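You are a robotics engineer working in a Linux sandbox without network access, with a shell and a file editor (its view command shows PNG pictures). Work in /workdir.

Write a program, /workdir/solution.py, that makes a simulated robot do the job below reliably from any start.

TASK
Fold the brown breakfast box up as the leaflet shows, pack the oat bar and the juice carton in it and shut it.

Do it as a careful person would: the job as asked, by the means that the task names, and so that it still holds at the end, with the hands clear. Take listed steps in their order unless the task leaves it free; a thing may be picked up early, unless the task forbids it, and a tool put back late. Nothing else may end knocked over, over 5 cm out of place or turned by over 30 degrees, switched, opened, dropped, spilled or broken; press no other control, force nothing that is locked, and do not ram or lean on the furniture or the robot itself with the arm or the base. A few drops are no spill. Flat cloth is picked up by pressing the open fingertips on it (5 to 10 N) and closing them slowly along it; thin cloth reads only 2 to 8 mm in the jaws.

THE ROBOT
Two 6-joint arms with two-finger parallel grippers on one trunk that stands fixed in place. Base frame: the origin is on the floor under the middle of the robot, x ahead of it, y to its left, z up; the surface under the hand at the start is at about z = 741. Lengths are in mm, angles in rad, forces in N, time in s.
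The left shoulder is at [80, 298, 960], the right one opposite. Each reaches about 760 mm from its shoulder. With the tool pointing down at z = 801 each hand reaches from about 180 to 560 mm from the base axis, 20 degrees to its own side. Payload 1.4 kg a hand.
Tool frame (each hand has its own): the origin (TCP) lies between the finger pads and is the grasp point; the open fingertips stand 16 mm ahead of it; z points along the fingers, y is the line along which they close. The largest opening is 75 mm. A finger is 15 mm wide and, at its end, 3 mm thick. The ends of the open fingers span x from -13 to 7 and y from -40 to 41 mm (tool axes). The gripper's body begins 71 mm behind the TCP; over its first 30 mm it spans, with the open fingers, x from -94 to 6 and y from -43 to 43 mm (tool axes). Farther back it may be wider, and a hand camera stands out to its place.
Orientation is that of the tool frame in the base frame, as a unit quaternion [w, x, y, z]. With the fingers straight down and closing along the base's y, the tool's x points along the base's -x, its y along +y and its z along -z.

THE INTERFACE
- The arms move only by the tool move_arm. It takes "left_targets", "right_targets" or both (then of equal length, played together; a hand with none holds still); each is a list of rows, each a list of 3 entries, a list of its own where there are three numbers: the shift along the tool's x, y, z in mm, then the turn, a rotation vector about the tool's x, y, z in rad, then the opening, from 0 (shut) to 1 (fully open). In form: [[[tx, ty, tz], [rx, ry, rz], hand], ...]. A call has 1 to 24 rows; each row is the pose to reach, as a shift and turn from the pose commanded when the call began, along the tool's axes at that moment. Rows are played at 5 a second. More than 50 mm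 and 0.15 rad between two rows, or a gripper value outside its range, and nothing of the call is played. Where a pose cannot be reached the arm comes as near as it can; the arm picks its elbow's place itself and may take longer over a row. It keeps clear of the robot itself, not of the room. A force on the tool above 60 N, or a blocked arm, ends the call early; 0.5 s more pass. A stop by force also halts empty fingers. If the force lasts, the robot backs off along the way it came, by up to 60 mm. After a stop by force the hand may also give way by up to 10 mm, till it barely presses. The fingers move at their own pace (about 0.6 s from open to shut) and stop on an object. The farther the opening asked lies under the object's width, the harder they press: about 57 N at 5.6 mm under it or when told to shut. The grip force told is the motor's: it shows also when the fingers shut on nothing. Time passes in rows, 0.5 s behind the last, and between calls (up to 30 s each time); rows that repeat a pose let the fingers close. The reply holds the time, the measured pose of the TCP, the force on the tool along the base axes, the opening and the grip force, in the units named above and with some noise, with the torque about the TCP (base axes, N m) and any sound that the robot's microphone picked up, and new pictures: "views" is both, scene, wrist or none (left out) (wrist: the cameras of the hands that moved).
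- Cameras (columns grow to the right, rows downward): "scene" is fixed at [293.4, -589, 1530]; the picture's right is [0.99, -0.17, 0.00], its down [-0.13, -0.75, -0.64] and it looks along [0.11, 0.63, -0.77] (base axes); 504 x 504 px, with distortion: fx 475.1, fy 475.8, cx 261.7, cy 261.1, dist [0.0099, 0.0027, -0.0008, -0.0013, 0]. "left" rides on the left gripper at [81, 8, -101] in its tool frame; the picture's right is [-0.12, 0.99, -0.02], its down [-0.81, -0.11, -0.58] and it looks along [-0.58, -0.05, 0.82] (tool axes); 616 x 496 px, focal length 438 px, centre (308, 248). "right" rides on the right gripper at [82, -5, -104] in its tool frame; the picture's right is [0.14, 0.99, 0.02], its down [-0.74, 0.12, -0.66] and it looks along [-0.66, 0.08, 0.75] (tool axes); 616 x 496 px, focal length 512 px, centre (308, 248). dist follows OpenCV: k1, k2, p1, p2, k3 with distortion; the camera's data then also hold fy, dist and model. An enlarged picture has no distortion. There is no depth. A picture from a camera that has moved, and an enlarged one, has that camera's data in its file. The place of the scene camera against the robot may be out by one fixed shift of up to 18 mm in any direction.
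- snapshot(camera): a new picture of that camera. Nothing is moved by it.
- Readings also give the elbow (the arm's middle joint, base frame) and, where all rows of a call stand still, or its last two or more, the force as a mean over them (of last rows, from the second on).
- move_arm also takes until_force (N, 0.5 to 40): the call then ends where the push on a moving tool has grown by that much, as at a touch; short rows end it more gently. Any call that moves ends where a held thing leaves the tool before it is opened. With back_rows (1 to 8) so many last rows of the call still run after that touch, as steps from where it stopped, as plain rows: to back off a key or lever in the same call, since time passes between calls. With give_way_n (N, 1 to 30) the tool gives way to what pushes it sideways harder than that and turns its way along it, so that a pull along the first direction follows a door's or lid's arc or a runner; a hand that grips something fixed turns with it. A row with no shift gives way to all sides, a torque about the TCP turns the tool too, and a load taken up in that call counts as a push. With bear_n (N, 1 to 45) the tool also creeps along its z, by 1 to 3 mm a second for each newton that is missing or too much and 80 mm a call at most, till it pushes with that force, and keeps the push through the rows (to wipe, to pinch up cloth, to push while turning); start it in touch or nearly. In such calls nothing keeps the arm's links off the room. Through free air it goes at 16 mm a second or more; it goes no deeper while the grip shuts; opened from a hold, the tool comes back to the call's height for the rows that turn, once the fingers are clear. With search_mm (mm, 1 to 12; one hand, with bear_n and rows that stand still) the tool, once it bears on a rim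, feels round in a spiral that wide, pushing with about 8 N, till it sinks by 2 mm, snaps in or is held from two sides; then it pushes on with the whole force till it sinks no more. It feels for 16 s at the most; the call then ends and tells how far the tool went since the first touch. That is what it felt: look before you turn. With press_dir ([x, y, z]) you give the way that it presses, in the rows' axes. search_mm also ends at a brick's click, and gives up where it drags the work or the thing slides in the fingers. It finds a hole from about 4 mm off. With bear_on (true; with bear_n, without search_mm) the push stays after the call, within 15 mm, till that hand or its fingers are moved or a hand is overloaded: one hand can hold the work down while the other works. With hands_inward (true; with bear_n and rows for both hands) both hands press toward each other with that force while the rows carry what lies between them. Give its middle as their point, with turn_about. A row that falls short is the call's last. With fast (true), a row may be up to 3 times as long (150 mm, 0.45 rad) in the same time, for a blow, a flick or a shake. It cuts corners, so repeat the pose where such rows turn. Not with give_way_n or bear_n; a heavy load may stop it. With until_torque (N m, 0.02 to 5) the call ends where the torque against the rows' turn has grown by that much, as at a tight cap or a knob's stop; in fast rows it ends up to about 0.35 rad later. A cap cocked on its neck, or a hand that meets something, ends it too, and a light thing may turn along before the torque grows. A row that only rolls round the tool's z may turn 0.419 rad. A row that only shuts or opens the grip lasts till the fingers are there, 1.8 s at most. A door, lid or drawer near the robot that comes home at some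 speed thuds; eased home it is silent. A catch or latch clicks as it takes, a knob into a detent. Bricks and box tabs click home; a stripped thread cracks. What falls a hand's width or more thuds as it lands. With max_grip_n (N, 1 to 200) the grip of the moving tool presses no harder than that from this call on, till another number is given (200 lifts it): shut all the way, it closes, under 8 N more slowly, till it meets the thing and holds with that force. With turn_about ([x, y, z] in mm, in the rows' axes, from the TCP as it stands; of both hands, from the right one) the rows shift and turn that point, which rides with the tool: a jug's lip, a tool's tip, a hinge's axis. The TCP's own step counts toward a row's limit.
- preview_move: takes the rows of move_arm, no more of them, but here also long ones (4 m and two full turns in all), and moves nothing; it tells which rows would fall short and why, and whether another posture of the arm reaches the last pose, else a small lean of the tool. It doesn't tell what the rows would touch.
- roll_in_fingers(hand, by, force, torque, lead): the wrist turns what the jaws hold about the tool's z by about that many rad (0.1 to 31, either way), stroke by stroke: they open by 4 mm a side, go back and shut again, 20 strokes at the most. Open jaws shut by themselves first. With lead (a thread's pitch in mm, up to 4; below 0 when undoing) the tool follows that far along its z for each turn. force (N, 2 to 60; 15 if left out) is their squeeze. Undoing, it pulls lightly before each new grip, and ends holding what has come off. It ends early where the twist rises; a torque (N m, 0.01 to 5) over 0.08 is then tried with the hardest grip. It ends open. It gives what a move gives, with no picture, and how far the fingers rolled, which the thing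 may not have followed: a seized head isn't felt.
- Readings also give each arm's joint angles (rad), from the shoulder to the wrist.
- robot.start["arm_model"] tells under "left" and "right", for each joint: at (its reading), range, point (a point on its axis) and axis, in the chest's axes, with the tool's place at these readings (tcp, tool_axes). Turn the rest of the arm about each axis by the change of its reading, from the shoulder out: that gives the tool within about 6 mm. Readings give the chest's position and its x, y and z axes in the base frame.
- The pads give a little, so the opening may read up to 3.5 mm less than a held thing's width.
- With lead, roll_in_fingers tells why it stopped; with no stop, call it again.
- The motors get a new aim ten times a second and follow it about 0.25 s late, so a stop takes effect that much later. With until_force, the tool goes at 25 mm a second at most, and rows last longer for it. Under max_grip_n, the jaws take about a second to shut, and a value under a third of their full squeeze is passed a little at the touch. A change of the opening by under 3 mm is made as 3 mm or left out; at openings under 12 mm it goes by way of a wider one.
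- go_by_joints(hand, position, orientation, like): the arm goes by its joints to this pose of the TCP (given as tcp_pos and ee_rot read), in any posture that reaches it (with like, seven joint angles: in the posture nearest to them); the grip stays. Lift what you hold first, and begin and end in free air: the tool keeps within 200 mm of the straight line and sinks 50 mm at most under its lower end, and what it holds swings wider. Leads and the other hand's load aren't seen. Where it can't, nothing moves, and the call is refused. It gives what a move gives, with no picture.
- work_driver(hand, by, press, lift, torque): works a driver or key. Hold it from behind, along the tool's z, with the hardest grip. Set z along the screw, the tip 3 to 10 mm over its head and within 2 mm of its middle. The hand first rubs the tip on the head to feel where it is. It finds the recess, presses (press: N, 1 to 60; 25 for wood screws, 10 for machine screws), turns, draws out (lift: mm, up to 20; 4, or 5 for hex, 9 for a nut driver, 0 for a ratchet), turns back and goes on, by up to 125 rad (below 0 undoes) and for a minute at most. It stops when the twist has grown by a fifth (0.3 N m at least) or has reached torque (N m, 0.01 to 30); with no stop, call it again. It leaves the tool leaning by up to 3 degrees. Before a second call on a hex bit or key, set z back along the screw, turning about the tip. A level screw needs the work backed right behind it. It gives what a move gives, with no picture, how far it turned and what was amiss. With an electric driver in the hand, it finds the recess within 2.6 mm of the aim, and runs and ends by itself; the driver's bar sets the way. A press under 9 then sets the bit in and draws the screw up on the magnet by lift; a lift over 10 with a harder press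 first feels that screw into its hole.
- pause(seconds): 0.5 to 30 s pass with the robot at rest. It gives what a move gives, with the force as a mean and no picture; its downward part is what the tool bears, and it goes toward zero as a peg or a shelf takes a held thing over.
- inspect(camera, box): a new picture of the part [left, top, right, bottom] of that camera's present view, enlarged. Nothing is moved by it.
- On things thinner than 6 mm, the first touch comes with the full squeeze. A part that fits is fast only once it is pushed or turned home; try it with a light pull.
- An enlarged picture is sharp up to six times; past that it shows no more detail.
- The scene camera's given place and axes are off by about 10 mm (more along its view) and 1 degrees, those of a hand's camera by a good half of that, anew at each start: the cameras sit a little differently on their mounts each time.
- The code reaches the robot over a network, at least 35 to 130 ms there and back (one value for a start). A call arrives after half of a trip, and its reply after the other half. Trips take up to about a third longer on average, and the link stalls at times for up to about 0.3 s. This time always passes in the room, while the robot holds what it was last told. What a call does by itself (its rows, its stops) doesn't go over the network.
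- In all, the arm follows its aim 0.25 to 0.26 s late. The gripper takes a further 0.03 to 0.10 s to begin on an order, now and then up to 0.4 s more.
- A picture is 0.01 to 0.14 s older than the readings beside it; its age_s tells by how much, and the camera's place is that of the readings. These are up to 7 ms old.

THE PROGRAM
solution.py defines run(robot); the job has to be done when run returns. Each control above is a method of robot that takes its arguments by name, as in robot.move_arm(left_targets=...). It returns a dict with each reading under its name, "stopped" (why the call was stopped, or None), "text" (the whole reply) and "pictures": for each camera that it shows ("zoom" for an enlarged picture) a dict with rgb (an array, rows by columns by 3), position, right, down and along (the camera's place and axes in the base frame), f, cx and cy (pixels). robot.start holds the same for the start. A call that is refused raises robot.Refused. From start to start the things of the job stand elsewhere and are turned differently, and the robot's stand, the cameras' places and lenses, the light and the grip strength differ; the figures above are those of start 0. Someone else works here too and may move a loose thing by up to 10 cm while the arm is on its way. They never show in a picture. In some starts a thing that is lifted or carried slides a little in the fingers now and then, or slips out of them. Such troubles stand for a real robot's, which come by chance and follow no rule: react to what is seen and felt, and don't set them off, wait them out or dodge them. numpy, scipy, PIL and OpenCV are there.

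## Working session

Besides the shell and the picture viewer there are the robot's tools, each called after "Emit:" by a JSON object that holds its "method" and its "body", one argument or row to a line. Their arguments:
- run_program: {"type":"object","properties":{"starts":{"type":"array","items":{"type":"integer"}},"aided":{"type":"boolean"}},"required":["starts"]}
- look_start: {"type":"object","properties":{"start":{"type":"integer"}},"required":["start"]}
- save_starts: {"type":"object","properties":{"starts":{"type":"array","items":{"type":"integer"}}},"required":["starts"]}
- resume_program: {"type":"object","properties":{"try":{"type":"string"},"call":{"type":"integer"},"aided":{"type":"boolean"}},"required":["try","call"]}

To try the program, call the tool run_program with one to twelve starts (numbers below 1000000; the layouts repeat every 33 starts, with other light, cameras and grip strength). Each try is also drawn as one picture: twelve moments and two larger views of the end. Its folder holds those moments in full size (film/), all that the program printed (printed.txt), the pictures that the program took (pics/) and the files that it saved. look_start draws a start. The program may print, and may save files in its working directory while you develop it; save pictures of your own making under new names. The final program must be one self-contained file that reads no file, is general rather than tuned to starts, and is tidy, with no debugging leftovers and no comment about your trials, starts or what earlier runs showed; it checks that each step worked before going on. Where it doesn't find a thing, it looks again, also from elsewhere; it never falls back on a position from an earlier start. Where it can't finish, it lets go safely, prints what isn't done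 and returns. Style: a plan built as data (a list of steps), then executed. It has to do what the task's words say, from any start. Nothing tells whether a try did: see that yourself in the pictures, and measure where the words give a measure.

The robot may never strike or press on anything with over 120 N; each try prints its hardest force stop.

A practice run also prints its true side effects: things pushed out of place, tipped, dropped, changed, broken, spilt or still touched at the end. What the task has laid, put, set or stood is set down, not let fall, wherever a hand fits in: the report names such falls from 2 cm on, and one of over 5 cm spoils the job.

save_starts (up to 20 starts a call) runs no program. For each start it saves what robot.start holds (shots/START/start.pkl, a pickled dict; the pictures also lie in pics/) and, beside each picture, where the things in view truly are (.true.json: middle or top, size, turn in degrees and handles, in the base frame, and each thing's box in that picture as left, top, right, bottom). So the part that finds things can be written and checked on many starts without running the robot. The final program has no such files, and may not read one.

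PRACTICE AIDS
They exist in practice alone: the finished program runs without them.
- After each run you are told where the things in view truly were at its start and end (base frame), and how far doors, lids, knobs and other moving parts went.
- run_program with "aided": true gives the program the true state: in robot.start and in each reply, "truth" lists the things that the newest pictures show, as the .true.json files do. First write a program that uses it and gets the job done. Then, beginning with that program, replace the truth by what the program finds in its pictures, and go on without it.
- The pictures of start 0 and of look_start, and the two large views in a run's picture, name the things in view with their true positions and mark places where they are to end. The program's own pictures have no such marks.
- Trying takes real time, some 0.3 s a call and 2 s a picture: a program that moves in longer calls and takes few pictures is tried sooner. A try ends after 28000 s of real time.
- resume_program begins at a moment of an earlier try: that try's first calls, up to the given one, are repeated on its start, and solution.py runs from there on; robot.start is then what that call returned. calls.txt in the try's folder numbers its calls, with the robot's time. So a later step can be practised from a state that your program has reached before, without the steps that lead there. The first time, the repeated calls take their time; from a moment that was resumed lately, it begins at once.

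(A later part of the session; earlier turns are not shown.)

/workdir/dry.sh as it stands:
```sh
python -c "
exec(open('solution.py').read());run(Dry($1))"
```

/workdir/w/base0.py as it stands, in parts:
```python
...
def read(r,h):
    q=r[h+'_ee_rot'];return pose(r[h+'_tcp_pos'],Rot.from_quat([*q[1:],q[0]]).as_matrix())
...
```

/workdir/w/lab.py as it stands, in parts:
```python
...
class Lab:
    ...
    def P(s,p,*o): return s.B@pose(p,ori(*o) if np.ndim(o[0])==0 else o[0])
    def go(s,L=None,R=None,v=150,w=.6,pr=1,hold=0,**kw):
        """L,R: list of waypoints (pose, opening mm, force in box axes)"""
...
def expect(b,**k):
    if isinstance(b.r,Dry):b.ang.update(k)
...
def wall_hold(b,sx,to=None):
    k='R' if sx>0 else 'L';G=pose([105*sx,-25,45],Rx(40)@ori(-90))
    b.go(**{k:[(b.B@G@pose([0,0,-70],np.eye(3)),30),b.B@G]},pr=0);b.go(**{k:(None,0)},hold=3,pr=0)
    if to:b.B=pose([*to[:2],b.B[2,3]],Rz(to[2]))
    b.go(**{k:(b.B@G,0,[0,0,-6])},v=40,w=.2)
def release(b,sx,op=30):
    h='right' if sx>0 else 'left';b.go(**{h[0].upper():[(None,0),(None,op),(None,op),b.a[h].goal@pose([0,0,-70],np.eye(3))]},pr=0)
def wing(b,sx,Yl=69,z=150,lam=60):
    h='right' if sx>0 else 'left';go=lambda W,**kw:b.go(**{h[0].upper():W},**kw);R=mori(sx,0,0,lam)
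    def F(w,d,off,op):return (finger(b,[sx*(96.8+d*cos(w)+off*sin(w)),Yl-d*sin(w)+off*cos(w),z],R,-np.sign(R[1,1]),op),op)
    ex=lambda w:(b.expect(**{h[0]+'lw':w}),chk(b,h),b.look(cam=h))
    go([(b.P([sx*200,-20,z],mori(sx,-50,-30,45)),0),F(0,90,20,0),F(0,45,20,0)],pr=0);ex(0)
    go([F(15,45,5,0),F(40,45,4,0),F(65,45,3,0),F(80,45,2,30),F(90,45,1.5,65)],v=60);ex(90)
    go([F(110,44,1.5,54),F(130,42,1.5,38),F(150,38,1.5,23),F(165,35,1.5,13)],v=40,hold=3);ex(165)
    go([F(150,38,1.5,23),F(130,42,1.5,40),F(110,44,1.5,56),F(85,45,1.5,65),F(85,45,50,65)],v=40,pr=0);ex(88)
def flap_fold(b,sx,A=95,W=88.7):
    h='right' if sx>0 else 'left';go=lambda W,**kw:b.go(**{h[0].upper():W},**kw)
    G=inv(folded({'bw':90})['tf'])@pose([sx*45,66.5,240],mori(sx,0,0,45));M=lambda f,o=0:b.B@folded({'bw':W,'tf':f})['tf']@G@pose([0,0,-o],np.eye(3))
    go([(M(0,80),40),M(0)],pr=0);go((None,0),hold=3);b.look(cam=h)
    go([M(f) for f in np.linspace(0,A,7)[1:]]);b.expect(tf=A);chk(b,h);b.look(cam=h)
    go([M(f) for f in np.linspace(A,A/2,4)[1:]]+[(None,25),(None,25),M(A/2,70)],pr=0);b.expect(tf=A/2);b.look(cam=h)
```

```bash
cd /workdir; cat w/lab.py
```

```text
exec(open('/workdir/w/base0.py').read())
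import glob,cv2
TIP=pose([0.5,0,14],np.eye(3));inv=np.linalg.inv
def jaxes(h,F):return [-SIDE[h]*F[0][:3,2],F[1][:3,1],F[2][:3,1],F[3][:3,1],SIDE[h]*F[4][:3,0],SIDE[h]*F[5][:3,2]]
def grav(h,q):
    F=frames(h,q);ms=[(1,F[1]@[0,0,132,1],1.5),(2,F[2]@[122,0,50,1],1),(3,F[3]@[0,0,-50,1],.5),(4,F[4]@[0,0,-35,1],.4),(5,F[5]@[0,0,-75,1],.7)]
    ax=jaxes(h,F)
    return np.array([sum(np.cross(p[:3]-F[j][:3,3],[0,0,-9.81e-3*m])@ax[j] for k,p,m in ms if k>=j) for j in range(6)])
def jac(h,q):
    F=frames(h,q);p=(F[-1]@TIP)[:3,3];return np.array([np.cross(a,p-F[j][:3,3]) for j,a in enumerate(jaxes(h,F))]).T/1e3
KP=np.array([80,80,80,10,10,10.]);F0=np.array([5,7.6,6.4,20,19,20])/1e3;F1=np.array([0,2.15,2.15,10,12,0])/1e3
FLEX=np.array([0,.7,-1.5,15,15,0])/1e3;PLAY=np.array([2.5,0,0,5,3.5,6.3])/1e3
CAL6={'left':[0.3,-14.3,-0.3,16.8,-1.5,-5.9,-4.2,-1.7,-1.1,-0.3,-0.6,-4.3,7.7,-1.4,5.8,75.1,29.9,2.1],'right':[-1.0,-17.9,0.1,10.4,0.8,-2.8,5.8,-3.0,-4.0,-1.4,-0.9,0.5,0.6,3.9,14.6,29.1,-8.3,-34.6]}
def ori(az,ld=0,lean=0):
    return rv(np.radians(lean)*np.array([-np.sin(np.radians(ld)),np.cos(np.radians(ld)),0]))@Rz(az+180)@DOWN
class Arm:
    def __init__(s,h,r):
        s.h=h;s.cal=np.array(CAL6[h]);s.q=ik(h,read(r,h));s.cmd=s.q.copy();s.des=s.q.copy();s.dir=np.zeros(6);s.op=75.;s.force=np.zeros(3);s.goal=s.tip(s.q);s.trim=np.zeros(6)
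    def base(s):
        c=np.array([60,300*SIDE[s.h],900]);R=rv(s.cal[:3]/1e3);return pose(c-R@c+s.cal[3:6],R)
    def tip(s,q): return s.base()@fk(s.h,q+s.cal[12:]/1e3+FLEX*grav(s.h,q))@TIP
    def solve(s,T):
        q=ik(s.h,inv(s.base())@T@inv(TIP))
        if q is None:raise RuntimeError(f'unreachable {s.h} {T[:3,3]}')
        q=q-s.cal[12:]/1e3;q=q-FLEX*grav(s.h,q)
        if min((q-LO).min(),(HI-q).min())<.06:raise RuntimeError(f'limit {s.h} {T[:3,3]} {q}')
        return q
class Lab:
    def __init__(s,robot):
        s.r=robot;s.last=robot.start;s.n=0;s.pics=[]
        if robot.start.get('time_s',1)>0:
            key=s.key(robot.start)
            best=min(((abs(k[0]-key[0])*3+abs(np.subtract(k[1:],key[1:])).sum(),f,v) for f in sorted(glob.glob('/workdir/runs/*/state.pkl'))[::-1][:40] for k,v in pickle.load(open(f,'rb')).items()),key=lambda e:e[0])
            s.restore(best[2]);print('resumed',best[:2])
        else:
            s.a={h:Arm(h,robot.start) for h in SIDE};s.B=None;s.truth(robot.start,0)
        s.states={}
    def key(s,r): return (r['time_s'],tuple(r['left_tcp_pos']),tuple(r['right_tcp_pos']))
    def restore(s,d):
        arms,s.B=pickle.loads(d);s.a={}
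        for h in SIDE:s.a[h]=Arm.__new__(Arm);s.a[h].__dict__.update(arms[h])
    def note(s,r):
        s.last=r;s.n+=1
        for h in SIDE:s.a[h].q=ik(h,read(r,h))
        t=[l for l in r['text'].split('\n') if not l.startswith(('left_','right_','chest','time_s')) and 'joints allow' not in l]
        if t or r['stopped']:print('   !!',s.n,t,r['stopped'])
        s.states[s.key(r)]=pickle.dumps(({h:a.__dict__ for h,a in s.a.items()},s.B));pickle.dump(s.states,open('state.pkl','wb'))
    def truth(s,r,pr=1,upd=0):
        out=[];T={t['name'][20:]:t for t in r.get('truth',[]) if t['name'].startswith('brown')}
        if '' in T:
            t=T[''];Q=[(complex(*p),complex(*T[n]['pivot'][:2])) for n,p in(('front wall',(0,-66.5)),('back wall',(0,66.5)),('left outer wall',(-108.3,0)),('right outer wall',(108.3,0))) if n in T]+[(0,complex(*t['centre'][:2]))]
            a,c=np.array(Q).T;z=((c-c.mean())*np.conj(a-a.mean())).sum()+3300*np.exp(1j*np.radians(t['yaw']));z/=abs(z);o=c.mean()-z*a.mean()
            B=pose([o.real,o.imag,t['centre'][2]-1.5],Rz(np.degrees(np.angle(z))))
            if s.B is None:s.B=B
            D=inv(s.B)@B;out.append(f" box {D[:3,3]} {np.degrees(logR(D[:3,:3])[2]):.1f} t{t['tilt']}")
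            if upd:B[2,3]=s.B[2,3];s.B=B
        s.ang=getattr(s,'ang',{})
        for n,t in T.items():
            if 'now' in t:
                k=''.join(w[0] for w in n.split())
                if abs(t['now']-s.ang.get(k,0))>1.5:out.append(k+f"={t['now']:.0f}");s.ang[k]=t['now']
        if pr:print('   #',s.n,' '.join(sorted(out)))
    def sync(s,h,T):
        a=s.a[h];q=a.solve(T);M=fk(h,q);Q=Rot.from_matrix(M[:3,:3]).as_quat()
        r=s.r.go_by_joints(hand=h,position=M[:3,3].tolist(),orientation=[Q[3],*Q[:3]]);a.cmd=q.copy();a.des=q.copy();a.goal=T;a.dir*=0;s.note(r)
    def P(s,p,*o): return s.B@pose(p,ori(*o) if np.ndim(o[0])==0 else o[0])
    def go(s,L=None,R=None,v=150,w=.6,pr=1,hold=0,**kw):
        """L,R: list of waypoints (pose, opening mm, force in box axes)"""
        g={h:([W] if not isinstance(W,list) else W) for h,W in(('left',L),('right',R)) if W is not None}
        rows={h:[] for h in g}
        for i in range(max(map(len,g.values()))):
            seg={}
            for h in g:
                a=s.a[h];W=g[h][min(i,len(g[h])-1)];W=W if isinstance(W,tuple) else (W,)
                seg[h]=(a.goal,a.op,a.force,a.goal if W[0] is None else W[0],a.op if len(W)<2 or W[1] is None else W[1],np.zeros(3) if len(W)<3 else s.B[:3,:3]@W[2])
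            n=int(np.ceil(max(1,*[max(np.linalg.norm(e[3][:3,3]-e[0][:3,3])/v,np.linalg.norm(logR(e[0][:3,:3].T@e[3][:3,:3]))/w,np.linalg.norm(e[5]-e[2])/20)*5 for e in seg.values()])))
            for k in range(1,n+1):
                new={}
                for h,e in seg.items():
                    a=s.a[h];t=k/n;a.goal=mix(e[0],e[3],t);a.op=e[4];a.force=e[2]*(1-t)+e[5]*t
                    q=a.solve(a.goal);a.dir=np.clip(a.dir+(q-a.des)/.002,-1,1);a.des=q;tau=jac(h,q).T@a.force
                    new[h]=q+a.dir*(F0+F1*abs(grav(h,q)-tau))+tau/KP+a.trim
                prev={h:rows[h][-1][0] if rows[h] else s.a[h].cmd for h in g};D=[inv(fk(h,prev[h]))@fk(h,new[h]) for h in g]
                m=int(np.ceil(max(1,*[max(np.linalg.norm(d[:3,3])/48,np.linalg.norm(logR(d[:3,:3]))/.145) for d in D])))
                for h in g:rows[h]+=[(prev[h]+(new[h]-prev[h])*(j+1)/m,s.a[h].op) for j in range(m)]
        for h in g:rows[h]+=rows[h][-1:]*hold
        s.play(rows,**kw)
        if pr:
            for h in g:s.show(h)
    def play(s,rows,**kw):
        for k in range(0,len(next(iter(rows.values()))),24):
            args={}
            for h in rows:
                a=s.a[h];I=inv(fk(h,a.cmd));D=[(I@fk(h,q),o) for q,o in rows[h][k:k+24]]
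                args[h+'_targets']=[[T[:3,3].tolist(),logR(T[:3,:3]).tolist(),o/75] for T,o in D];a.cmd=rows[h][k:k+24][-1][0]
            s.note(s.r.move_arm(**args,**kw))
    def show(s,h):
        a=s.a[h];T=a.tip(a.q);I=inv(s.B);f=np.linalg.lstsq((jac(h,a.q)/KP/(F0+F1*abs(grav(h,a.q)))).T,(a.cmd-a.q)/(F0+F1*abs(grav(h,a.q)))-a.dir,rcond=None)[0]
        print(s.n,h[0],(I@a.goal)[:3,3],'err',I[:3,:3]@(T[:3,3]-a.goal[:3,3]),'f',I[:3,:3]@f,'op',s.last[h+'_opening'])
    def settle(s,h,n=2):
        a=s.a[h]
        for i in range(n):
            e=a.des-a.q
            if np.linalg.norm(jac(h,a.q)@e)<.0008:break
            big=abs(e)>np.array([1,1,1,2,2,6])*1.2e-3;same=np.sign(e)*a.dir>.9;fr=F0+F1*abs(grav(h,a.q))
            c=np.where(big,np.where(same,a.cmd+e,a.des+np.sign(e)*fr),a.cmd);a.dir=np.where(big,np.sign(e),a.dir)
            s.play({h:[((a.cmd+c)/2,a.op),(c,a.op)]})
        s.show(h)
    def look(s,p=(0,0,30),half=70,cam=None,upd=0):
        if cam: r=s.r.snapshot(camera=cam);im=cv2.resize(r['pictures'][cam]['rgb'][::-1,::-1][:,60:-60],(504,504))
        else:
            if not hasattr(s,'sc'):s.sc=s.r.snapshot(camera='scene')['pictures']['scene'];s.n+=1
            r=zoom(s.r,(s.B@np.r_[p,1])[:3],half,s.sc);im=r['pictures']['zoom']['rgb'].copy()
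        return s.add(r,im,upd)
    def add(s,r,im,upd=0):
        s.n+=1;s.truth(r,upd=upd);cv2.putText(im,str(s.n),(4,22),0,.8,(255,255,0),2);s.pics.append(im)
        c=3 if len(s.pics)<7 else 4 if len(s.pics)<17 else 5
        P=s.pics+[im*0]*(-len(s.pics)%c);M=np.vstack([np.hstack(P[i:i+c]) for i in range(0,len(P),c)]);f=min(1,1100/M.shape[1])
        cv2.imwrite('/workdir/w/m.png',cv2.resize(M[...,::-1],None,fx=f,fy=f,interpolation=cv2.INTER_AREA));return r
def sin(d):return np.sin(np.radians(d))
def cos(d):return np.cos(np.radians(d))
def wz(b,h,y,half=50):
    if not hasattr(b,'wc'):b.wc={}
    if h not in b.wc:
        p=b.r.snapshot(camera=h)['pictures'][h];b.n+=1
        b.wc[h]=(inv(pose(p['position'],np.array([p['right'],p['down'],p['along']]).T))@fk(h,b.a[h].q),p['f'])
    M,f=b.wc[h];Q=M@[3,y,10,1];u,v=Q[:2]/Q[2]*f+(308,248)
    r=b.r.inspect(camera=h,box=[int(u-half),int(v-half*.8),int(u+half),int(v+half*.8)]);b.add(r,cv2.resize(r['pictures']['zoom']['rgb'][::-1,::-1][:,60:-60],(504,504)))

def drag(b,h,G,f=4):
    k=h[0].upper();o=(-90,0,0);go=lambda W,**kw:b.go(**{k:W},pr=0,**kw)
    for i in range(4):
        D=inv(b.B)@G;d=np.linalg.norm(D[:2,3])
        if d<12 and abs(logR(D[:3,:3])[2])<.04:break
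        p=np.array([0,60,0.]);u=D[:3,3]/d
        go([(b.P(p+[0,0,40],*o),75),b.P(p+[0,0,8],*o)]);go((b.P(p+[0,0,3],*o),75,[0,0,-f]),v=30)
        b.B=mix(b.B,G,1.7);go([(None,75,u*1.5+[0,0,-f]),(b.P(p+[0,0,3],*o),75,u*2+[0,0,-f]),(None,75),b.P(p+[0,0,40],*o)],v=60)
        b.B=G;b.look(cam=h,upd=1);b.pics=[]
def finger(b,p,R,side,op):return b.P(p,R)@pose([0,-side*op/2,0],np.eye(3))
def flick(b,h,E,nd,H,A,push=5,op=50,lean=10,back=0):
    """E edge point, nd azimuth of outward normal, H hinge foot point"""
    k=h[0].upper();go=lambda W,**kw:b.go(**{k:W},pr=0,**kw);a=b.a[h]
    n=np.array([cos(nd),sin(nd),0]);E=np.r_[E,0.];H=np.r_[H,0.]
    az=max((nd+90,nd-90),key=lambda z:cos(z-(-45 if h=='right' else -135)));R=Rx(back)@ori(az,nd,lean);side=np.sign(R[:,1]@n)
    F=lambda p:finger(b,p,R,side,op);tip=lambda:(inv(b.B)@a.tip(a.q)@[0,side*op/2,0,1])[:3]
    ax=np.cross(E-H,[0,0,1]);ax/=np.linalg.norm(ax);M=lambda t:rv(ax*np.radians(t));Z=np.array([0,0,1.])
    go([(F(E+5*n+40*Z),op),F(E+5*n+15*Z)]);go(F(E+5*n+6*Z),v=30);t=[tip()]
    go([(F(E+4*n),op,-1.5*Z),(F(E),op,-push*n-2.5*Z),(None,op,-push*n-1*Z),(None,op,-push*n),(None,op,-push*n+1*Z)],v=30);t.append(tip())
    go([(F(H+M(t)@(E-H)),op,M(t)@(-push*n+Z)) for t in np.linspace(0,A,6)[1:]],v=60);t.append(tip())
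    print('flick',h,E,[np.array([(p-E)@n,p[2]]) for p in t]);b.look(cam=h)
    p=H+M(A)@(E-H);go([F(p+15*n),F(E+10*n+(p[2]+15)*Z)]);b.look(cam=h,upd=1)
def hold(b,h,p,o,f=22,op=75):
    dz=op/2*abs(ori(*o)[2,1]);b.go(**{h[0].upper():[(b.P([*p,30+dz],*o),op),b.P([*p,8+dz],*o),b.P([*p,3+dz],*o),(None,op,[0,0,-4]),(None,op,[0,0,-f])]})
def up(b,h,dz=30):
    T=b.a[h].goal.copy();T[2,3]+=dz;b.go(**{h[0].upper():[(None,),T]},pr=0)
SPH=np.array([(1,0,0,z,44) for z in(130,200,264)]+[(2,x,0,60,r) for x,r in((30,36),(80,35),(125,35),(165,35),(205,42),(248,48))]+[(3,44,0,-36,37),(3,71,0,-76,38),(4,5,0,0,37),(6,-43,0,-145,33),(6,-44,0,-110,32)]+[(6,x,y,-88,15) for x in(-82,-8) for y in(-30,30)]+[(6,x,0,z,r) for x,z,r in((25,-108,9),(45,-110,8),(65,-114,8),(90,-118,17))]+[(6,x,y*s,z,r) for s in(-1,1) for x,y,z,r in((0,1,8,5),(-3,2,-5,6),(-10,4,-22,10),(-3,10,-52,12),(-40,8,-50,12),(-82,12,-65,10))],float)
def balls(h,q,op):
    S=SPH.copy();S[-12:,2]+=np.repeat([-op/2,op/2],6);return np.einsum('kij,kj->ki',np.array(frames(h,q))[S[:,0].astype(int),:3],np.c_[S[:,1:4],np.ones(len(S))])
def clear(Q):
    a,b=[balls(h,*Q[h]) for h in SIDE];r=SPH[:,4];d=np.linalg.norm(a[:,None]-b,axis=-1)-r-r[:,None]
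    p=np.array([a,b])[:,6:];e=np.hypot(np.maximum(p[...,0]-158,0),np.maximum(abs(p[...,2]-830)-45,0))-r[6:]
    return d.min(),e.min(),np.unravel_index(d.argmin(),d.shape)
_play=Lab.play
def play(s,rows,**kw):
    n=len(next(iter(rows.values())));C=[clear({h:rows[h][i] if h in rows else (s.a[h].cmd,s.a[h].op) for h in SIDE}) for i in range(n)]+[clear({h:(s.a[h].des,s.a[h].op) for h in SIDE})]
    c=min(C);e=min(c[1] for c in C)
    if c[0]<15 or e<15:print(f'   CLEAR {s.n+1} arm {c[0]:.0f} {[int(i) for i in c[2]]} body {e:.0f}')
    _play(s,rows,**kw)
Lab.play=play
class Dry:
    def __init__(s,run=None,call=None):
        global Lab
        s.start=dict(pickle.load(open('/workdir/shots/6/start.pkl','rb')),time_s=0)
        init=Lab.__init__
        def ini(b,r):
            init(b,r);b.B=pose([404.9,51.2,732.5],Rz(-86.3))
            if run:
                t=float(open(f'/workdir/runs/{run}_start6/calls.txt').read().split('\n')[call-1].split()[1])
                b.restore(min(pickle.load(open(f'/workdir/runs/{run}_start6/state.pkl','rb')).items(),key=lambda e:abs(e[0][0]-t))[1])
        def note(b,r):
            b.n+=1
            for a in b.a.values():a.q=a.des
        def look(b,*a,**k):b.n+=1
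        Lab.__init__=ini;Lab.note=note;Lab.look=look;Lab.show=lambda *a:0
    def __getattr__(s,k):return lambda **kw:None
def ear_lift(b,h,sx,sy,A,beta,E=45,az=-90,to=None):
    k=h[0].upper();go=lambda W,**kw:b.go(**{k:W},**kw);y=sy*103
    R=ori(az,90-90*sx,90-E)@Ry(beta);side=np.sign(R[0,1]*sx);F=lambda p,op:(finger(b,p,R,side,op),op)
    pt=lambda r,a,d=1.5:[sx*(105+r*cos(a)+d*sin(a)),y,1.5+r*sin(a)-d*cos(a)]
    go([F([sx*185,y,35],36),F([sx*180,y,7],36),F([sx*148,y,7],36),F(pt(42,25),36),F(pt(38,E),30),F(pt(16,E),20),F(pt(16,E),12)],v=80,pr=0)
    T=pose(pt(16,E,0),R);go((b.B@T,0),hold=3,max_grip_n=200)
    w='b' if sy>0 else 'f';e=h[0]+w+'e';ang=lambda a:{w+'w':a,e:E if sy>0 else np.interp(a,[30,90],[E,15])};G=inv(folded(ang(0))[e])@T;M=lambda a:b.B@folded(ang(a))[e]@G
    o='left' if h=='right' else 'right';up(b,o);b.go(**{o[0].upper():b.P([-240*sx,-30,80],-90,0,0)},pr=0)
    S=A if sy>0 else 30
    go([M(a) for a in np.linspace(0,S,7)[1:]]);b.look(cam=h)
    b.B=pose([*to[:2],b.B[2,3]],Rz(to[2]));go([M(a) for a in np.linspace(S,A,5)],v=60);b.expect(**ang(A));chk(b,h);b.look(cam=h)
    Z=A*.55-(12 if sy>0 else 5);go([M(a) for a in np.linspace(A,Z,5)[1:]],pr=0);b.expect(**ang(Z))
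    go([(None,25),(None,25),M(Z)@pose([0,0,-70],np.eye(3))],v=80,pr=0);b.look(cam=h,upd=1)
def _panels():
    rect=lambda a,b,c,d:[(a,c),(b,c),(b,d),(a,d)]
    sym=lambda P:P+[(-x,y) for x,y in P[::-1]]
    D={'base':(None,0,0,rect(-108.3,108.3,-66.5,66.5)),
       'fw':('base',(0,-1),66.5,sym([(105,-66.5),(105,-135.3),(10.8,-135.3),(9.4,-130),(5.5,-125.8)])),
       'bw':('base',(0,1),66.5,rect(-105,105,66.5,135.8)),'l':('bw',(0,1),135.8,rect(-97,97,135.8,265.3)),
       'tf':('l',(0,1),265.3,sym([(92.3,265.3),(92.3,306),(90.8,314),(86,322),(78.5,326.7),(69.5,328.4)]))}
    for k,s in(('l',-1),('r',1)):
        m=lambda P,t=1:[(s*x,t*y) for x,y in P];ear=[(105,70),(163,70),(167,73.8),(167,117.5),(142,130.6),(105,133.2)]
        D[k+'fe']=('fw',(s,0),105,m(ear,-1));D[k+'be']=('bw',(s,0),105,m(ear))
        D[k+'ow']=('base',(s,0),108.3,m(rect(108.3,177.4,-67.8,67.8)));D[k+'wt']=(k+'ow',(s,0),177.4,m(rect(177.4,184.1,-63.6,63.6)))
        D[k+'iw']=(k+'wt',(s,0),184.1,m([(184.1,-63.3),(250.3,-60.6),(250.3,60.6),(184.1,63.3)]))
        D[k+'lw']=('l',(s,0),96.8,m([(97,138.6),(107,139.8),(116.5,144.2),(125,150.5),(137,163.3),(148.5,179),(156.8,194),(156.8,237.3),(97,259)]))
    return D
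PANELS=_panels()
def folded(ang):
    F={}
    for k,(par,o,d,_) in PANELS.items():
        if par is None:F[k]=np.eye(4);continue
        o=np.r_[o,0.];c=o*d+[0,0,1.5];R=rv(np.cross(o,[0,0,1])*np.radians(ang.get(k,0)));F[k]=F[par]@pose(c-R@c,R)
    return F
def polydist(P,Q):
    Q=np.array(Q,float);E=np.roll(Q,-1,0)-Q;D=P[:,None]-Q;t=((D*E).sum(-1)/(E*E).sum(-1)).clip(0,1);d=np.linalg.norm(D-t[...,None]*E,axis=-1).min(1)
    c=((D[...,1]<0)!=(D[...,1]<E[:,1]))&(D[...,0]<E[:,0]*D[...,1]/np.where(E[:,1]==0,1,E[:,1]));return np.where(c.sum(1)%2,0,d)
FING=np.array([(x,t/2,14-s,t/2) for s in(1.5,4,7,10,14,18,23,28,34,41,49,58,68,78) for t in[np.interp(s,[0,15,35,65],[3,5.5,12,23])] for w in[np.interp(s,[0,15,35,80],[11,15,27,90])] for x in np.linspace(6-t/2,6-w+t/2,4)])
BODY=np.array([(x,y,-82,11) for x in np.linspace(-83,-5,6) for y in np.linspace(-32,32,5)])
def gaps(b,h,q,op):
    a=b.a[h];I=inv(b.B);T=I@a.tip(q)@inv(TIP);S=np.vstack([FING*[1,s,1,1]+[0,s*op/2,0,0] for s in(1,-1)]+[BODY])
    P=np.vstack([S[:,:3]@T[:3,:3].T+T[:3,3],balls(h,q,op)[:-12]@I[:3,:3].T+I[:3,3]]);r=np.r_[S[:,3],SPH[:-12,4]]
    nm=[f'f{14-z:.0f}' for z in FING[:,2]]*2+['body']*len(BODY)+['cam' if s[0]==6 and s[1]>20 else f'L{s[0]:.0f}' for s in SPH[:-12]]
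    d=P[:,2]-r;out={'table':(d.min(),nm[d.argmin()])}
    for k,F in folded(b.ang).items():
        Q=(P-F[:3,3])@F[:3,:3];d=np.hypot(polydist(Q[:,:2],PANELS[k][3]),Q[:,2]-1.5)-1.5-r;out[k]=(d.min(),nm[d.argmin()])
    return out
_play2=Lab.play
def play2(s,rows,**kw):
    if isinstance(s.r,Dry):
        for h in rows:
            R=[(s.a[h].cmd,rows[h][0][1])]+rows[h];R=[(p[0]+(q[0]-p[0])*t,q[1]) for p,q in zip(R,R[1:]) for t in(.33,.67,1)]
            G=[gaps(s,h,*w) for w in R];o=[]
            for k in G[0]:
                i=np.argmin([g[k][0] for g in G]);d,n=G[i][k]
                if d<10:o.append(f'{k}:{d:.0f}{n}@{(i+1)/len(G):.1f}')
            if o:print('  gap',s.n+1,h[0],*o)
    _play2(s,rows,**kw)
Lab.play=play2
def expect(b,**k):
    if isinstance(b.r,Dry):b.ang.update(k)
Lab.expect=expect;Lab.ang={}
_dinit=Dry.__init__
def dinit(s,*a):
    _dinit(s,*a);KP[:]=1e9;F0[:]=1e-9;F1[:]=0
Dry.__init__=dinit

def chk(b,h):
    if isinstance(b.r,Dry):print('  END',end='');b.go(**{h[0].upper():(None,)});print(end='\r')
def back_push(b,A0,A1,wait=25):
    P=b.P
    def pt(A,X=None,d=4):
        R=Rz(np.interp(A,[20,90],[-10,0]))@ori(np.interp(A,[90,135],[-90,-125]),0,np.interp(A,[20,40,110,140],[70,76,72,60]))
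        r=np.interp(A,[20,90,115,138],[150,135,125,90]);X=X or np.interp(A,[90,130],[82,76])
        return P([X,66.5+r*cos(A)+d*sin(A),r*sin(A)-d*cos(A)],R)
    b.expect(bw=A0,rbe=22)
    b.go(R=[P([230,90,90],-90,-20,55),(pt(A0,200,20),0),pt(A0,180,35),pt(A0,130,35)],pr=0);b.look(cam='right')
    b.expect(bw=A0+25);b.go(R=[pt(A0+10,115,28),pt(A0+25,98,18)]);b.look(cam='right')
    S=np.linspace(A0+25,A1,3)
    for a,c in zip(S,S[1:]):
        b.expect(bw=c);b.go(R=[pt(A) for A in np.linspace(a,c,5)[1:]]);b.look(cam='right')
    b.r.pause(seconds=wait);b.look(cam='right')
    E=62
    b.go(R=[pt(A) for A in np.linspace(A1,E,7)[1:]]+[pt(E,100,35),pt(E,210,35)],pr=0,v=80);b.look(cam='right',upd=1);b.expect(bw=78,rbe=10)
def front_push(b,A1,F,wait,X=-25,first=0):
    P=b.P
    pt=lambda A,r=56,d=3:P([X,-66.5-r*cos(A)-d*sin(A),1.5+r*sin(A)-d*cos(A)],180,270,np.interp(A,[40,140],[25,5]))
    W=lambda A,F=None:(pt(A),0,(F or np.interp(A,[50,90,140],[0,3,4.5]))*np.array([0,sin(A),cos(A)]))
    if first:
        b.go(L=[P([-180,-90,130],-120,180,15),(P([X,-130,100],180,270,15),0),P([X,-130,22],180,270,22)],pr=0)
        b.go(L=[P([X,-112,28],180,270,25)]+[W(A) for A in(60,75,90)],v=80)
    b.go(L=[W(A) for A in(90,100,110,120,130)]+[W(A1,F)],v=60);b.look(cam='left')
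    for w in wait:b.r.pause(seconds=w)
    if wait:b.look(cam='left')
    b.go(L=[W(130),W(115)]+[pt(A) for A in(100,85,70,60)],v=50,pr=0);b.look(cam='left',upd=1)
def mori(sx,az,ld,lean):return ori(az,ld,lean) if sx>0 else ori(180-az,180-ld,lean)
def ear_pose(b,sx,sy,W,E,d=47,h=20,off=4):
    p=(folded({'bw':W,'fw':W})['bw' if sy>0 else 'fw']@[sx*(105+d*cos(E)+off*sin(E)),sy*(66.5+h),1.5+d*sin(E)-off*cos(E),1])[:3]
    K=np.array([[-115,-14,54],[-115,-8,49],[-130,-30,47],[-135,-60,42]] if sy>0 else [[-150,-75,22],[-135,-37,42],[-130,-20,42],[-130,-10,42]])
    return b.P(p,mori(sx,*[np.interp(E,[0,45,100,145],k) for k in K.T]))
def ear_sweep(b,sx,sy,W,E0,E1=145,wait=10):
    h='right' if sx>0 else 'left';go=lambda W,**kw:b.go(**{h[0].upper():W},**kw);pt=lambda E,*a:ear_pose(b,sx,sy,W,E,*a)
    go([(pt(E0,100,70),0),pt(E0-20,95,30),pt(E0-30)] if sy>0 else [(pt(0,80,100),0),pt(E0-35,55,100),pt(E0-35,55)],pr=0)
    go([pt(E) for E in np.linspace(E0-10,90,5)],v=80,pr=0);b.look(cam=h)
    go([pt(E) for E in np.linspace(90,E1,4)[1:]],v=60);b.r.pause(seconds=wait);b.look(cam=h)
    go([pt(E) for E in np.linspace(E1,55,6)[1:]],v=60,pr=0);T=pt(55);go(pose(b.B[:3,:3]@[45*sx,0,65],np.eye(3))@T,pr=0);b.look(cam=h,upd=1)

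def side_roll(b,sx,I0=15,Y=-8,fin=True):
    h='right' if sx>0 else 'left';k=h[0];go=lambda W,**kw:b.go(**{k.upper():W},**kw)
    def F(p,lean,op,f=(0,0,0)):
        R=Ry(sx*lean)@Rx(15)@ori(-90);return (finger(b,p,R,-np.sign(R[0,1]*sx),op),op,np.array(f,float))
    def W(o,i,lean,op,f=0,r=46):
        M=folded({k+'ow':o,k+'wt':min(i/2,90),k+'iw':i-min(i/2,90)})[k+'iw'];return F((M@[sx*(184.1+r),Y,-1.5,1])[:3],lean,op,M[:3,2]*f)
    ex=lambda o,i:(b.expect(**{k+'ow':o,k+'wt':i/2,k+'iw':i/2}),chk(b,h),b.look(cam=h))
    go([F([sx*275,Y,40],50,0),F([sx*268,Y,6],52,0),F([sx*238,Y,6],52,0)],v=80,pr=0)
    go([W(5,25,55,0),W(20,35,58,0,.5),W(40,30,58,0,1)],v=60);ex(40,30)
    go([W(60,20,55,0,1),W(78,12,52,0,1),W(90,10,50,0,1.5)],v=80);ex(90,10)
    go([W(90,30,45,10,2),W(90,50,38,30,2.5),W(90,70,32,55,2.5),W(90,90,26,68,2.5)],v=60);ex(90,90)
    go([W(90,105,18,62,2.5),W(90,120,8,56,2.5),W(90,135,0,48,2.5)],v=40);ex(90,135)
    if fin:
        go([F([sx*(110-o),Y,z],0,o) for o,z in((40,35),(32,32),(24,30),(16,30),(8,30),(0,30))],hold=3);ex(90,180)
def carry(b,to,W=92):
    pt=lambda r:b.P([-35,-66.5-r*cos(W),1.5+r*sin(W)],180,270,90-W)
    b.go(L=[(pt(110),40),pt(45)],pr=0);b.go(L=(None,0),hold=3,pr=0)
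    b.B=pose([*to[:2],b.B[2,3]],Rz(to[2]));b.go(L=pt(45),v=40,w=.2);b.settle('left');b.go(L=[(None,30),(None,30),pt(110)],pr=0);b.look(cam='left',upd=1)
def side_fn(b,sx,Y=0,back=30):
    h='right' if sx>0 else 'left';k=h[0]
    def F(p,lean,op,f=(0,0,0)):
        R=Ry(sx*lean)@Rx(back)@ori(-90);return (finger(b,[sx*p[0],Y,p[-1]],R,-np.sign(R[0,1]*sx),op),op,np.array([sx*f[0],0,f[-1]],float))
    def W(o,i,lean,op,f=0,r=46):
        M=folded({'row':o,'rwt':i/2,'riw':i/2})['riw'];return F((M@[184.1+r,0,-1.5,1])[:3],lean,op,M[:3,2]*f)
    return h,(lambda W,**kw:b.go(**{k.upper():W},**kw)),F,W,(lambda o,i:(b.expect(**{k+'ow':o,k+'wt':i/2,k+'iw':i/2}),chk(b,h),b.look(cam=h)))
def side_up(b,sx):
    h,go,F,W,ex=side_fn(b,sx);op=50
    go([F([255,40],10,op),F([255,15],10,op)],pr=0);go(F([255,6],10,op),v=30,pr=0)
    go([F([254,0],10,op,[0,-1.5]),F([250,0],10,op,[-5,-2.5]),F([250,0],10,op,[-5,-1]),F([250,0],10,op,[-5,0]),F([250,0],10,op,[-5,1])],v=30,pr=0)
    go([F([248,15],10,op,[-5,0]),F([243,30],12,op,[-4.5,-.5]),F([236,45],20,op,[-4,-.5]),F([218,62],35,op,[-3,0]),W(38,30,50,op,1)],v=60);ex(38,30)
    go([W(60,20,50,op,1),W(78,12,50,op,1),W(90,10,50,op,1.5)],v=80);ex(90,10)
def ear_grip(sx,sy,W,E,beta,cam=1,d=16,r=30,out=0):
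    a=np.array([sx,0,0.]);t=np.array([0,sy,0.]);u=cos(beta)*a+sin(beta)*t;x=cam*(cos(beta)*t-sin(beta)*a)
    w='b' if sy>0 else 'f';e='rl'[sx<0]+w+'e'
    return folded({w+'w':W,e:E})[e]@pose(a*(105+d)+t*(66.5+r)+[0,0,1.5]+u*out,np.array([x,np.cross(-u,x),-u]).T)
def zoomat(b,h,p,half=60):
    c=b.r.snapshot(camera=h)['pictures'][h];d=(b.B@np.r_[p,1])[:3]-c['position'];z=d@c['along'];u=d@c['right']/z*c['f']+308;v=d@c['down']/z*c['f']+248
    u=np.clip(u,half,616-half);v=np.clip(v,half,496-half)
    r=b.r.inspect(camera=h,box=[int(u-half),int(v-half),int(u+half),int(v+half)]);b.add(r,cv2.resize(r['pictures']['zoom']['rgb'][::-1,::-1],(504,504)))
def angs(b,h,*names):
    r=b.r.snapshot(camera=h);print('     ',{k:t.get('now') for t in r['truth'] for k in[''.join(w[0] for w in t['name'][20:].split())] if k in names})
def side_wall(b,sx,G,fhold=6):
    """G: holder tip pose in box frame"""
    o='L' if sx>0 else 'R';k='r' if sx>0 else 'l'
    h,go,F,W,ex=side_fn(b,sx,15,38);z=lambda:angs(b,h,k+'ow',k+'wt',k+'iw','bw','fw') if not isinstance(b.r,Dry) else 0
    tilt=lambda a:b.B@pose([-108*sx,0,0],Ry(-a*sx))@pose([108*sx,0,0],np.eye(3))@G
    F0=side_fn(b,sx,0,25)[2]
    b.go(**{o:(tilt(7),0),k.upper():[F0([275,60],45,0),F0([268,10],52,0)]});b.look(cam=h)
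    go(F0([232,10],52,0),v=60);b.go(**{o:(tilt(-1),0,[0,0,-fhold]),k.upper():F0([225,30],55,0)},v=60)
    go([W(20,35,58,0,.5),W(40,30,58,0,1),W(60,20,55,0,1),W(78,12,52,0,1),W(90,10,50,0,1.5)],v=80);ex(90,10)
    go([W(90,30,42,0,1.5),W(90,50,30,20,1.5),W(90,70,15,50,2),W(90,90,10,75,2),W(90,105,8,70,2),W(90,120,4,64,2),W(90,135,0,58,2),F([68,26],0,54,[0,-2])],v=60);z();b.expect(**{k+'wt':90,k+'iw':90})
    go([F([108-o/2-c,zz],0,o) for o,zz,c in((42,26,18),(32,26,13),(22,27,8),(14,28,5))],hold=1)
    go(F([104,28],0,0),hold=3);z();go((None,14),hold=1)
    F=side_fn(b,sx,24,46)[2]
    go([F([97.5,32],0,14),F([97.5,21],0,14),(None,14,[0,0,-15])],v=25);z()
    go((None,0,[0,0,-15]),hold=3,max_grip_n=200)
    go((None,0,[0,0,-15]),hold=3,max_grip_n=4)
    go((None,18,[0,0,-20]),hold=3,max_grip_n=200);z()
    go([(None,24),F([93,110],0,24)]);b.look(cam=h,upd=1)
def wall_hold(b,sx,to=None):
    k='R' if sx>0 else 'L';G=pose([105*sx,-25,45],Rx(40)@ori(-90))
    b.go(**{k:[(b.B@G@pose([0,0,-70],np.eye(3)),30),b.B@G]},pr=0);b.go(**{k:(None,0)},hold=3,pr=0)
    if to:b.B=pose([*to[:2],b.B[2,3]],Rz(to[2]))
    b.go(**{k:(b.B@G,0,[0,0,-6])},v=40,w=.2)
def release(b,sx,op=30):
    h='right' if sx>0 else 'left';b.go(**{h[0].upper():[(None,0),(None,op),(None,op),b.a[h].goal@pose([0,0,-70],np.eye(3))]},pr=0)
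def wing(b,sx,Yl=69,z=150,lam=60):
    h='right' if sx>0 else 'left';go=lambda W,**kw:b.go(**{h[0].upper():W},**kw);R=mori(sx,0,0,lam)
    def F(w,d,off,op):return (finger(b,[sx*(96.8+d*cos(w)+off*sin(w)),Yl-d*sin(w)+off*cos(w),z],R,-np.sign(R[1,1]),op),op)
    ex=lambda w:(b.expect(**{h[0]+'lw':w}),chk(b,h),b.look(cam=h))
    go([(b.P([sx*200,-20,z],mori(sx,-50,-30,45)),0),F(0,90,20,0),F(0,45,20,0)],pr=0);ex(0)
    go([F(15,45,5,0),F(40,45,4,0),F(65,45,3,0),F(80,45,2,30),F(90,45,1.5,65)],v=60);ex(90)
    go([F(110,44,1.5,54),F(130,42,1.5,38),F(150,38,1.5,23),F(165,35,1.5,13)],v=40,hold=3);ex(165)
    go([F(150,38,1.5,23),F(130,42,1.5,40),F(110,44,1.5,56),F(85,45,1.5,65),F(85,45,50,65)],v=40,pr=0);ex(88)
def flap_fold(b,sx,A=95,W=88.7):
    h='right' if sx>0 else 'left';go=lambda W,**kw:b.go(**{h[0].upper():W},**kw)
    G=inv(folded({'bw':90})['tf'])@pose([sx*45,66.5,240],mori(sx,0,0,45));M=lambda f,o=0:b.B@folded({'bw':W,'tf':f})['tf']@G@pose([0,0,-o],np.eye(3))
    go([(M(0,80),40),M(0)],pr=0);go((None,0),hold=3);b.look(cam=h)
    go([M(f) for f in np.linspace(0,A,7)[1:]]);b.expect(tf=A);chk(b,h);b.look(cam=h)
    go([M(f) for f in np.linspace(A,A/2,4)[1:]]+[(None,25),(None,25),M(A/2,70)],pr=0);b.expect(tf=A/2);b.look(cam=h)
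```

```bash
cd /workdir; cat w/base0.py; cat w/vis0.py
```

```text
import numpy as np, pickle, os, time
from scipy.spatial.transform import Rotation as Rot
np.set_printoptions(suppress=True,precision=1,linewidth=200)
def pose(p,R):
    T=np.eye(4);T[:3,:3]=R;T[:3,3]=p;return T
def rv(v): return Rot.from_rotvec(v).as_matrix()
def Rz(d): return rv([0,0,np.radians(d)])
def Ry(d): return rv([0,np.radians(d),0])
def Rx(d): return rv([np.radians(d),0,0])
def logR(R): return Rot.from_matrix(R).as_rotvec()
DOWN=np.diag([-1.,1,-1])
def read(r,h):
    q=r[h+'_ee_rot'];return pose(r[h+'_tcp_pos'],Rot.from_quat([*q[1:],q[0]]).as_matrix())
def mix(A,B,t):
    return pose(A[:3,3]*(1-t)+B[:3,3]*t,A[:3,:3]@rv(t*logR(A[:3,:3].T@B[:3,:3])))
class Bot:
    def __init__(s,robot):
        s.r=robot;s.last=robot.start;s.cmd={h:read(robot.start,h) for h in('left','right')};s.op={'left':1.,'right':1.};s.log=[]
    def go(s,left=None,right=None,step=40,rstep=.14,op=None,hold=0,**kw):
        g={h:T for h,T in(('left',left),('right',right)) if T is not None}
        n=max(1,*[int(np.ceil(max(np.linalg.norm(T[:3,3]-s.cmd[h][:3,3])/step,np.linalg.norm(logR(s.cmd[h][:3,:3].T@T[:3,:3]))/rstep))) for h,T in g.items()])
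        P={h:[mix(s.cmd[h],T,min(1,(i+1)/n)) for i in range(n+hold)] for h,T in g.items()}
        views=kw.pop('views',None)
        m=min(margin(h,T) for h in P for T in P[h])
        if m<.05:print('UNREACHABLE',m,[T[:3,3] for T in g.values()]);return None
        for k in range(0,n+hold,24):
            a={}
            for h in g:
                if op is not None:s.op[h]=op
                I=np.linalg.inv(s.cmd[h]);a[h+'_targets']=[[(I@T)[:3,3].tolist(),logR((I@T)[:3,:3]).tolist(),s.op[h]] for T in P[h][k:k+24]]
                s.cmd[h]=P[h][k:k+24][-1]
            if views and k+24>=n+hold:a['views']=views
            s.last=r=s.r.move_arm(**a,**kw)
            if r['stopped']:print('STOP',r['stopped']);break
        for h in g:
            M=read(r,h);print(h,'cmd',s.cmd[h][:3,3],'err',M[:3,3]-s.cmd[h][:3,3],np.degrees(logR(M[:3,:3]@s.cmd[h][:3,:3].T)),'F',r[h+'_ft_force'],r[h+'_moment'],r[h+'_opening'],r[h+'_joint angles'])
        s.log.append((dict(s.cmd),r))
        return r
SIDE={'left':1,'right':-1}
LO=np.array([-2.583,-1.536,.035,-1.536,.035,-2.059]);HI=np.array([3.019,2.059,3.054,1.536,3.107,2.059])
def frames(h,q):
    s=SIDE[h];T=np.eye(4);F=[]
    for p,w in (([60,300*s,960],[0,0,-s*q[0]]),([20,0,0],[0,q[1],0]),([0,0,264],[0,q[2]-np.pi/2,0]),([245,0,60],[0,q[3]-np.pi/2,0]),([0,0,-74],[s*(q[4]-np.pi/2),0,0]),([0,0,0],[0,0,s*q[5]])):
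        T=T@pose(p,rv(w));F.append(T)
    F.append(T@pose([-44,0,-166.3],DOWN));return F
def fk(h,q): return frames(h,q)[-1]
def ik(h,T):
    s=SIDE[h];R=T[:3,:3]@DOWN;W=T[:3,3]-R@[-44,0,-166.3]-[60,300*s,960]
    a=np.arctan2(W[1],W[0]);M=rv([0,0,-a])@R
    tilt=-np.arcsin(M[1,2]);pitch=np.arctan2(M[0,2],M[2,2]);roll=np.arctan2(M[1,0],M[1,1])
    r=np.hypot(W[0],W[1])-20+74*np.sin(pitch);z=W[2]+74*np.cos(pitch)
    L1,L2=264,np.hypot(245,60);c=(r*r+z*z-L1*L1-L2*L2)/(2*L1*L2)
    if abs(c)>1:return None
    e=np.arccos(c);q1=np.arctan2(r,z)-np.arctan2(L2*np.sin(e),L1+L2*c);q2=e+np.arctan2(60,245)
    return np.array([-s*a,q1,q2,pitch+np.pi-q1-q2,np.pi/2+s*tilt,s*roll])
def margin(h,T):
    q=ik(h,T)
    return -9 if q is None else min((q-LO).min(),(HI-q).min())
def joints(r,h): return np.delete(r[h+'_joint angles'],2)

def zoom(robot,P,half,p=None):
    p=p or robot.start['pictures']['scene'];d=np.array(P)-p['position'];z=d@p['along']
    u=d@p['right']/z*p['f']+p['cx'];v=d@p['down']/z*p['f']+p['cy']
    u=np.clip(u,half,504-half);v=np.clip(v,half,504-half)
    return robot.inspect(camera='scene',box=[int(u-half),int(v-half),int(u+half),int(v+half)])
import cv2
from scipy.optimize import least_squares
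from scipy.ndimage import map_coordinates
HALF=[(0,-124.3),(5.5,-125.8),(9.4,-130),(10.8,-135.3),(105,-135.3),(105,-133.2),(142,-130.6),(167,-117.5),(167,-73.8),(163,-70),(105,-70),(105,-66.8),(113,-67.8),(177.4,-67.8),(177.4,-63.6),(250.3,-60.6),(250.3,-48.6),(253.3,-46),(253.3,-24),(250.3,-21.7),(250.3,21.7),(253.3,24),(253.3,46),(250.3,48.6),(250.3,60.6),(177.4,63.6),(177.4,67.8),(113,67.8),(105,66.8),(105,70),(163,70),(167,73.8),(167,117.5),(142,130.6),(105,133.2),(105,135.8),(97,135.8),(97,138.6),(107,139.8),(116.5,144.2),(125,150.5),(137,163.3),(148.5,179),(156.8,194),(156.8,237.3),(97.5,259),(97.5,265.3),(92.3,265.3),(92.3,306),(90.8,314),(86,322),(78.5,326.7),(69.5,328.4)]
OUT=np.array(HALF+[(-x,y) for x,y in HALF[::-1]][:-1])
SLOTS=[np.array([(99.2,21),(103.8,21),(103.8,49),(99.2,49)])*(a,b) for a in(1,-1) for b in(1,-1)]
def field():
    m=np.zeros((2800,2800),'uint8')
    f=lambda P:np.round((P+(350,250))*4*16).astype('int32')
    cv2.fillPoly(m,[f(OUT)],1,shift=4);cv2.fillPoly(m,[f(s) for s in SLOTS],0,shift=4)
    return cv2.GaussianBlur((cv2.distanceTransform(1-m,2,0)-cv2.distanceTransform(m,2,0))/4,(0,0),1)
SDF=field()
def cam(p): return pose(p['position'],Rot.from_matrix(np.array([p['right'],p['down'],p['along']]).T).as_matrix())
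def edges(p):
    im=cv2.GaussianBlur(p['rgb'].astype('f'),(0,0),.8)
    b=(im[...,0]-im[...,2]);thr=np.median(b[b>25])*.5
    card=(b>thr)&(im[...,0]>im[...,1])
    dark=cv2.morphologyEx(((im.max(-1)<100)&~card).astype('uint8'),cv2.MORPH_OPEN,np.ones((9,9)))
    dark=cv2.dilate(dark,np.ones((21,21)))
    c=card.astype('int8');pts=[]
    for ax in(0,1):
        v,u=np.nonzero(np.diff(c,axis=ax));ok=dark[v,u]==0;pts.append(np.c_[u+.5*ax,v+.5*(1-ax)][ok])
    return np.vstack(pts)
def fitcam(p,B):
    e=edges(p);C=np.linalg.inv(B)@cam(p);d=np.c_[(e+.5-(p['cx'],p['cy']))/p['f'],np.ones(len(e))]
    def res(x):
        T=C@pose(x[3:],rv(x[:3]/200));D=d@T[:3,:3].T;t=(3-T[2,3])/np.minimum(D[:,2],-.05);P=T[:2,3]+D[:,:2]*t[:,None]
        return map_coordinates(SDF,((P+(350,250))*4).T[::-1],order=1,mode='nearest')/t*p['f']
    x=np.zeros(6)
    for sc,w in((20,3),(8,1),(3,.1),(1,.01)):
        def f(x):
            r=res(x);return np.r_[r/np.sqrt(1+(r/sc)**2),w*x[3:],w*.2*x[:3]]
        x=least_squares(f,x,diff_step=None,method='trf',x_scale=1,jac=lambda x:np.array([(f(x+.05*k)-f(x-.05*k))/.1 for k in np.eye(6)]).T,max_nfev=30).x
    r=res(x);return B@C@pose(x[3:],rv(x[:3]/200)),np.mean(abs(r)<1.5),len(r)
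def samples(P,step,closed=True):
    pts=[];tan=[]
    for a,b in zip(P,np.roll(P,-1,0)) if closed else [P]:
        a=np.array(a,float);b=np.array(b,float);L=np.linalg.norm(b-a)
        if L<4:continue
        n=max(1,int(L/step))
        for t in (np.arange(n)+.5)/n: pts.append(a+(b-a)*t);tan.append((b-a)/L)
    return np.array(pts),np.array(tan)
E=[samples(OUT,3)]
for s_ in SLOTS:
    if cv2.contourArea(s_.astype('f'),True)>0:s_=s_[::-1]
    E.append(samples(s_,2))
EP=np.vstack([e[0] for e in E]);ET=np.vstack([e[1] for e in E])
CR=[((-90,y),(90,y)) for y in(-66.5,66.5,135.8,265.3)]+[((s*x,a),(s*x,b)) for s in(1,-1) for x,a,b in((108.3,-15,15),(105,75,128),(105,-128,-75),(96.8,145,255))]
C=[samples(c,6,False) for c in CR];CP=np.vstack([e[0] for e in C]);CT=np.vstack([e[1] for e in C])
def proj(p,T,P):
    Q=(P-T[:3,3])@T[:3,:3];z=np.maximum(Q[:,2:],1);return Q[:,:2]/z*p['f']+(p['cx']-.5,p['cy']-.5)
def refine(p,T,B):
    im=cv2.GaussianBlur(p['rgb'].astype('f'),(0,0),.6);b=im[...,0]-im[...,2];g=cv2.GaussianBlur(im[...,0],(0,0),2.5)
    dark=cv2.dilate(cv2.morphologyEx(((im.max(-1)<100)&(b<15)).astype('uint8'),cv2.MORPH_OPEN,np.ones((13,13))),np.ones((25,25)))
    T=np.linalg.inv(B)@T;P=np.c_[np.vstack([EP,CP]),np.full(len(EP)+len(CP),3.)];Tn=np.c_[np.vstack([ET,CT]),np.zeros(len(P))];isE=np.arange(len(P))<len(EP)
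    for rad in(12,6,3,3):
        uv=proj(p,T,P);t=proj(p,T,P+Tn)-uv;t/=np.linalg.norm(t,axis=1)[:,None]+1e-9;n=np.c_[-t[:,1],t[:,0]]
        o=np.arange(-rad-2,rad+2.01,.5);S=uv[:,None]+n[:,None]*o[None,:,None]
        ok=(S.min(1)>1).all(1)&(S.max(1)<(614,494)).all(1)
        ok&=map_coordinates(dark,[S[...,1],S[...,0]],order=0).max(1)==0
        pr=sum(map_coordinates(b,[S[...,1]+k*t[:,1:],S[...,0]+k*t[:,:1]],order=1) for k in(-1,0,1))/3
        pg=map_coordinates(g,[S[...,1],S[...,0]],order=3)
        sc=np.where(isE[:,None],pr[:,:-4]-pr[:,4:],-pg[:,2:-2]);k=sc.argmax(1);ok&=(k>0)&(k<sc.shape[1]-1);k=k.clip(1,sc.shape[1]-2);i=np.arange(len(k))
        ok&=~isE|(sc[i,k]>12)
        d=o[2:-2][k]+.25*(sc[i,k-1]-sc[i,k+1])/(sc[i,k-1]-2*sc[i,k]+sc[i,k+1]-1e-6);tgt=uv+n*d[:,None];w=np.where(isE,1,.4)
        f=lambda x:(((proj(p,T@pose(x[3:],rv(x[:3]/200)),P)-tgt)*n).sum(1)*w)[ok]
        r=least_squares(f,np.zeros(6),loss='cauchy',f_scale=rad/6);T=T@pose(r.x[3:],rv(r.x[:3]/200))
    return B@T,np.median(abs(r.fun)),ok.sum(),np.linalg.cholesky(r.jac.T@r.jac).T
```

```bash
cd /workdir; cat > solution.py <<'E'
exec(open('/workdir/w/lab.py').read())
def run(robot):
    b=Lab(robot);P=b.P;b.expect(fw=88,bw=89,lfe=90,lbe=90,rfe=90,rbe=90,row=90,rwt=90,riw=90,low=90,lwt=90,liw=90)
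    wall_hold(b,1,(425,0,-90));wing(b,-1)
    release(b,1);b.go(L=P([-150,-70,130],-110,250,40),pr=0);wall_hold(b,-1);wing(b,1);flap_fold(b,1,80)
E
sh dry.sh "'054',230" 2>&1 | tail -40
```

```text
Traceback (most recent call last):
  File "<string>", line 2, in <module>
    exec(open('solution.py').read());run(Dry('054',230))
                                     ~~~^^^^^^^^^^^^^^^^
  File "<string>", line 5, in run
  File "<string>", line 370, in flap_fold
  File "<string>", line 368, in <lambda>
  File "<string>", line 81, in go
  File "<string>", line 26, in solve
RuntimeError: limit right [ 498.2 -101.6 1029. ] [ 0.2  0.8  0.6  1.6  0.8 -1.2]
  gap 2 r rfe:-2f2@0.1 row:-5f23@0.1 rwt:-5f34@0.1 riw:-5f23@0.1
  gap 3 r rfe:-6f28@0.2 row:-5f23@1.0 rwt:-7f34@0.3 riw:-7f34@0.5
  gap 4 l llw:9f28@1.0
  END  gap 5 l llw:9f28@0.3
  gap 7 l l:8f2@0.8 llw:-5f23@0.2
  END  gap 8 l llw:-2f2@0.3
  gap 10 l l:-4f41@0.4 tf:-3f58@0.6 llw:-9f41@0.6
  END  gap 11 l l:0f49@0.3 tf:-0f68@0.3 llw:-0f2@0.3
  gap 13 l l:0f49@0.1 tf:-0f58@0.1 llw:0f49@0.1
  END  gap 16 r rfe:-2f2@0.0 row:-5f23@0.3 rwt:-5f34@0.0 riw:-5f23@0.0
  gap 19 l lfe:-2f2@0.1 low:-5f28@0.1 lwt:-5f34@0.1 liw:-5f23@0.1
  gap 20 l lfe:-2f2@1.0 low:-5f28@0.2 lwt:-5f34@1.0 liw:-5f23@1.0
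  gap 21 r rlw:9f28@1.0
  END  gap 22 r rlw:9f28@0.3
  gap 24 r l:8f2@0.8 rlw:-5f23@0.2
  END  gap 25 r rlw:-2f2@0.3
  gap 27 r l:-4f41@0.4 tf:-3f58@0.6 rlw:-9f41@0.6
  END  gap 28 r l:0f49@0.3 tf:-0f68@0.3 rlw:-0f2@0.3
  gap 30 r l:0f49@0.1 tf:-0f58@0.1 rlw:0f49@0.1
  END
```

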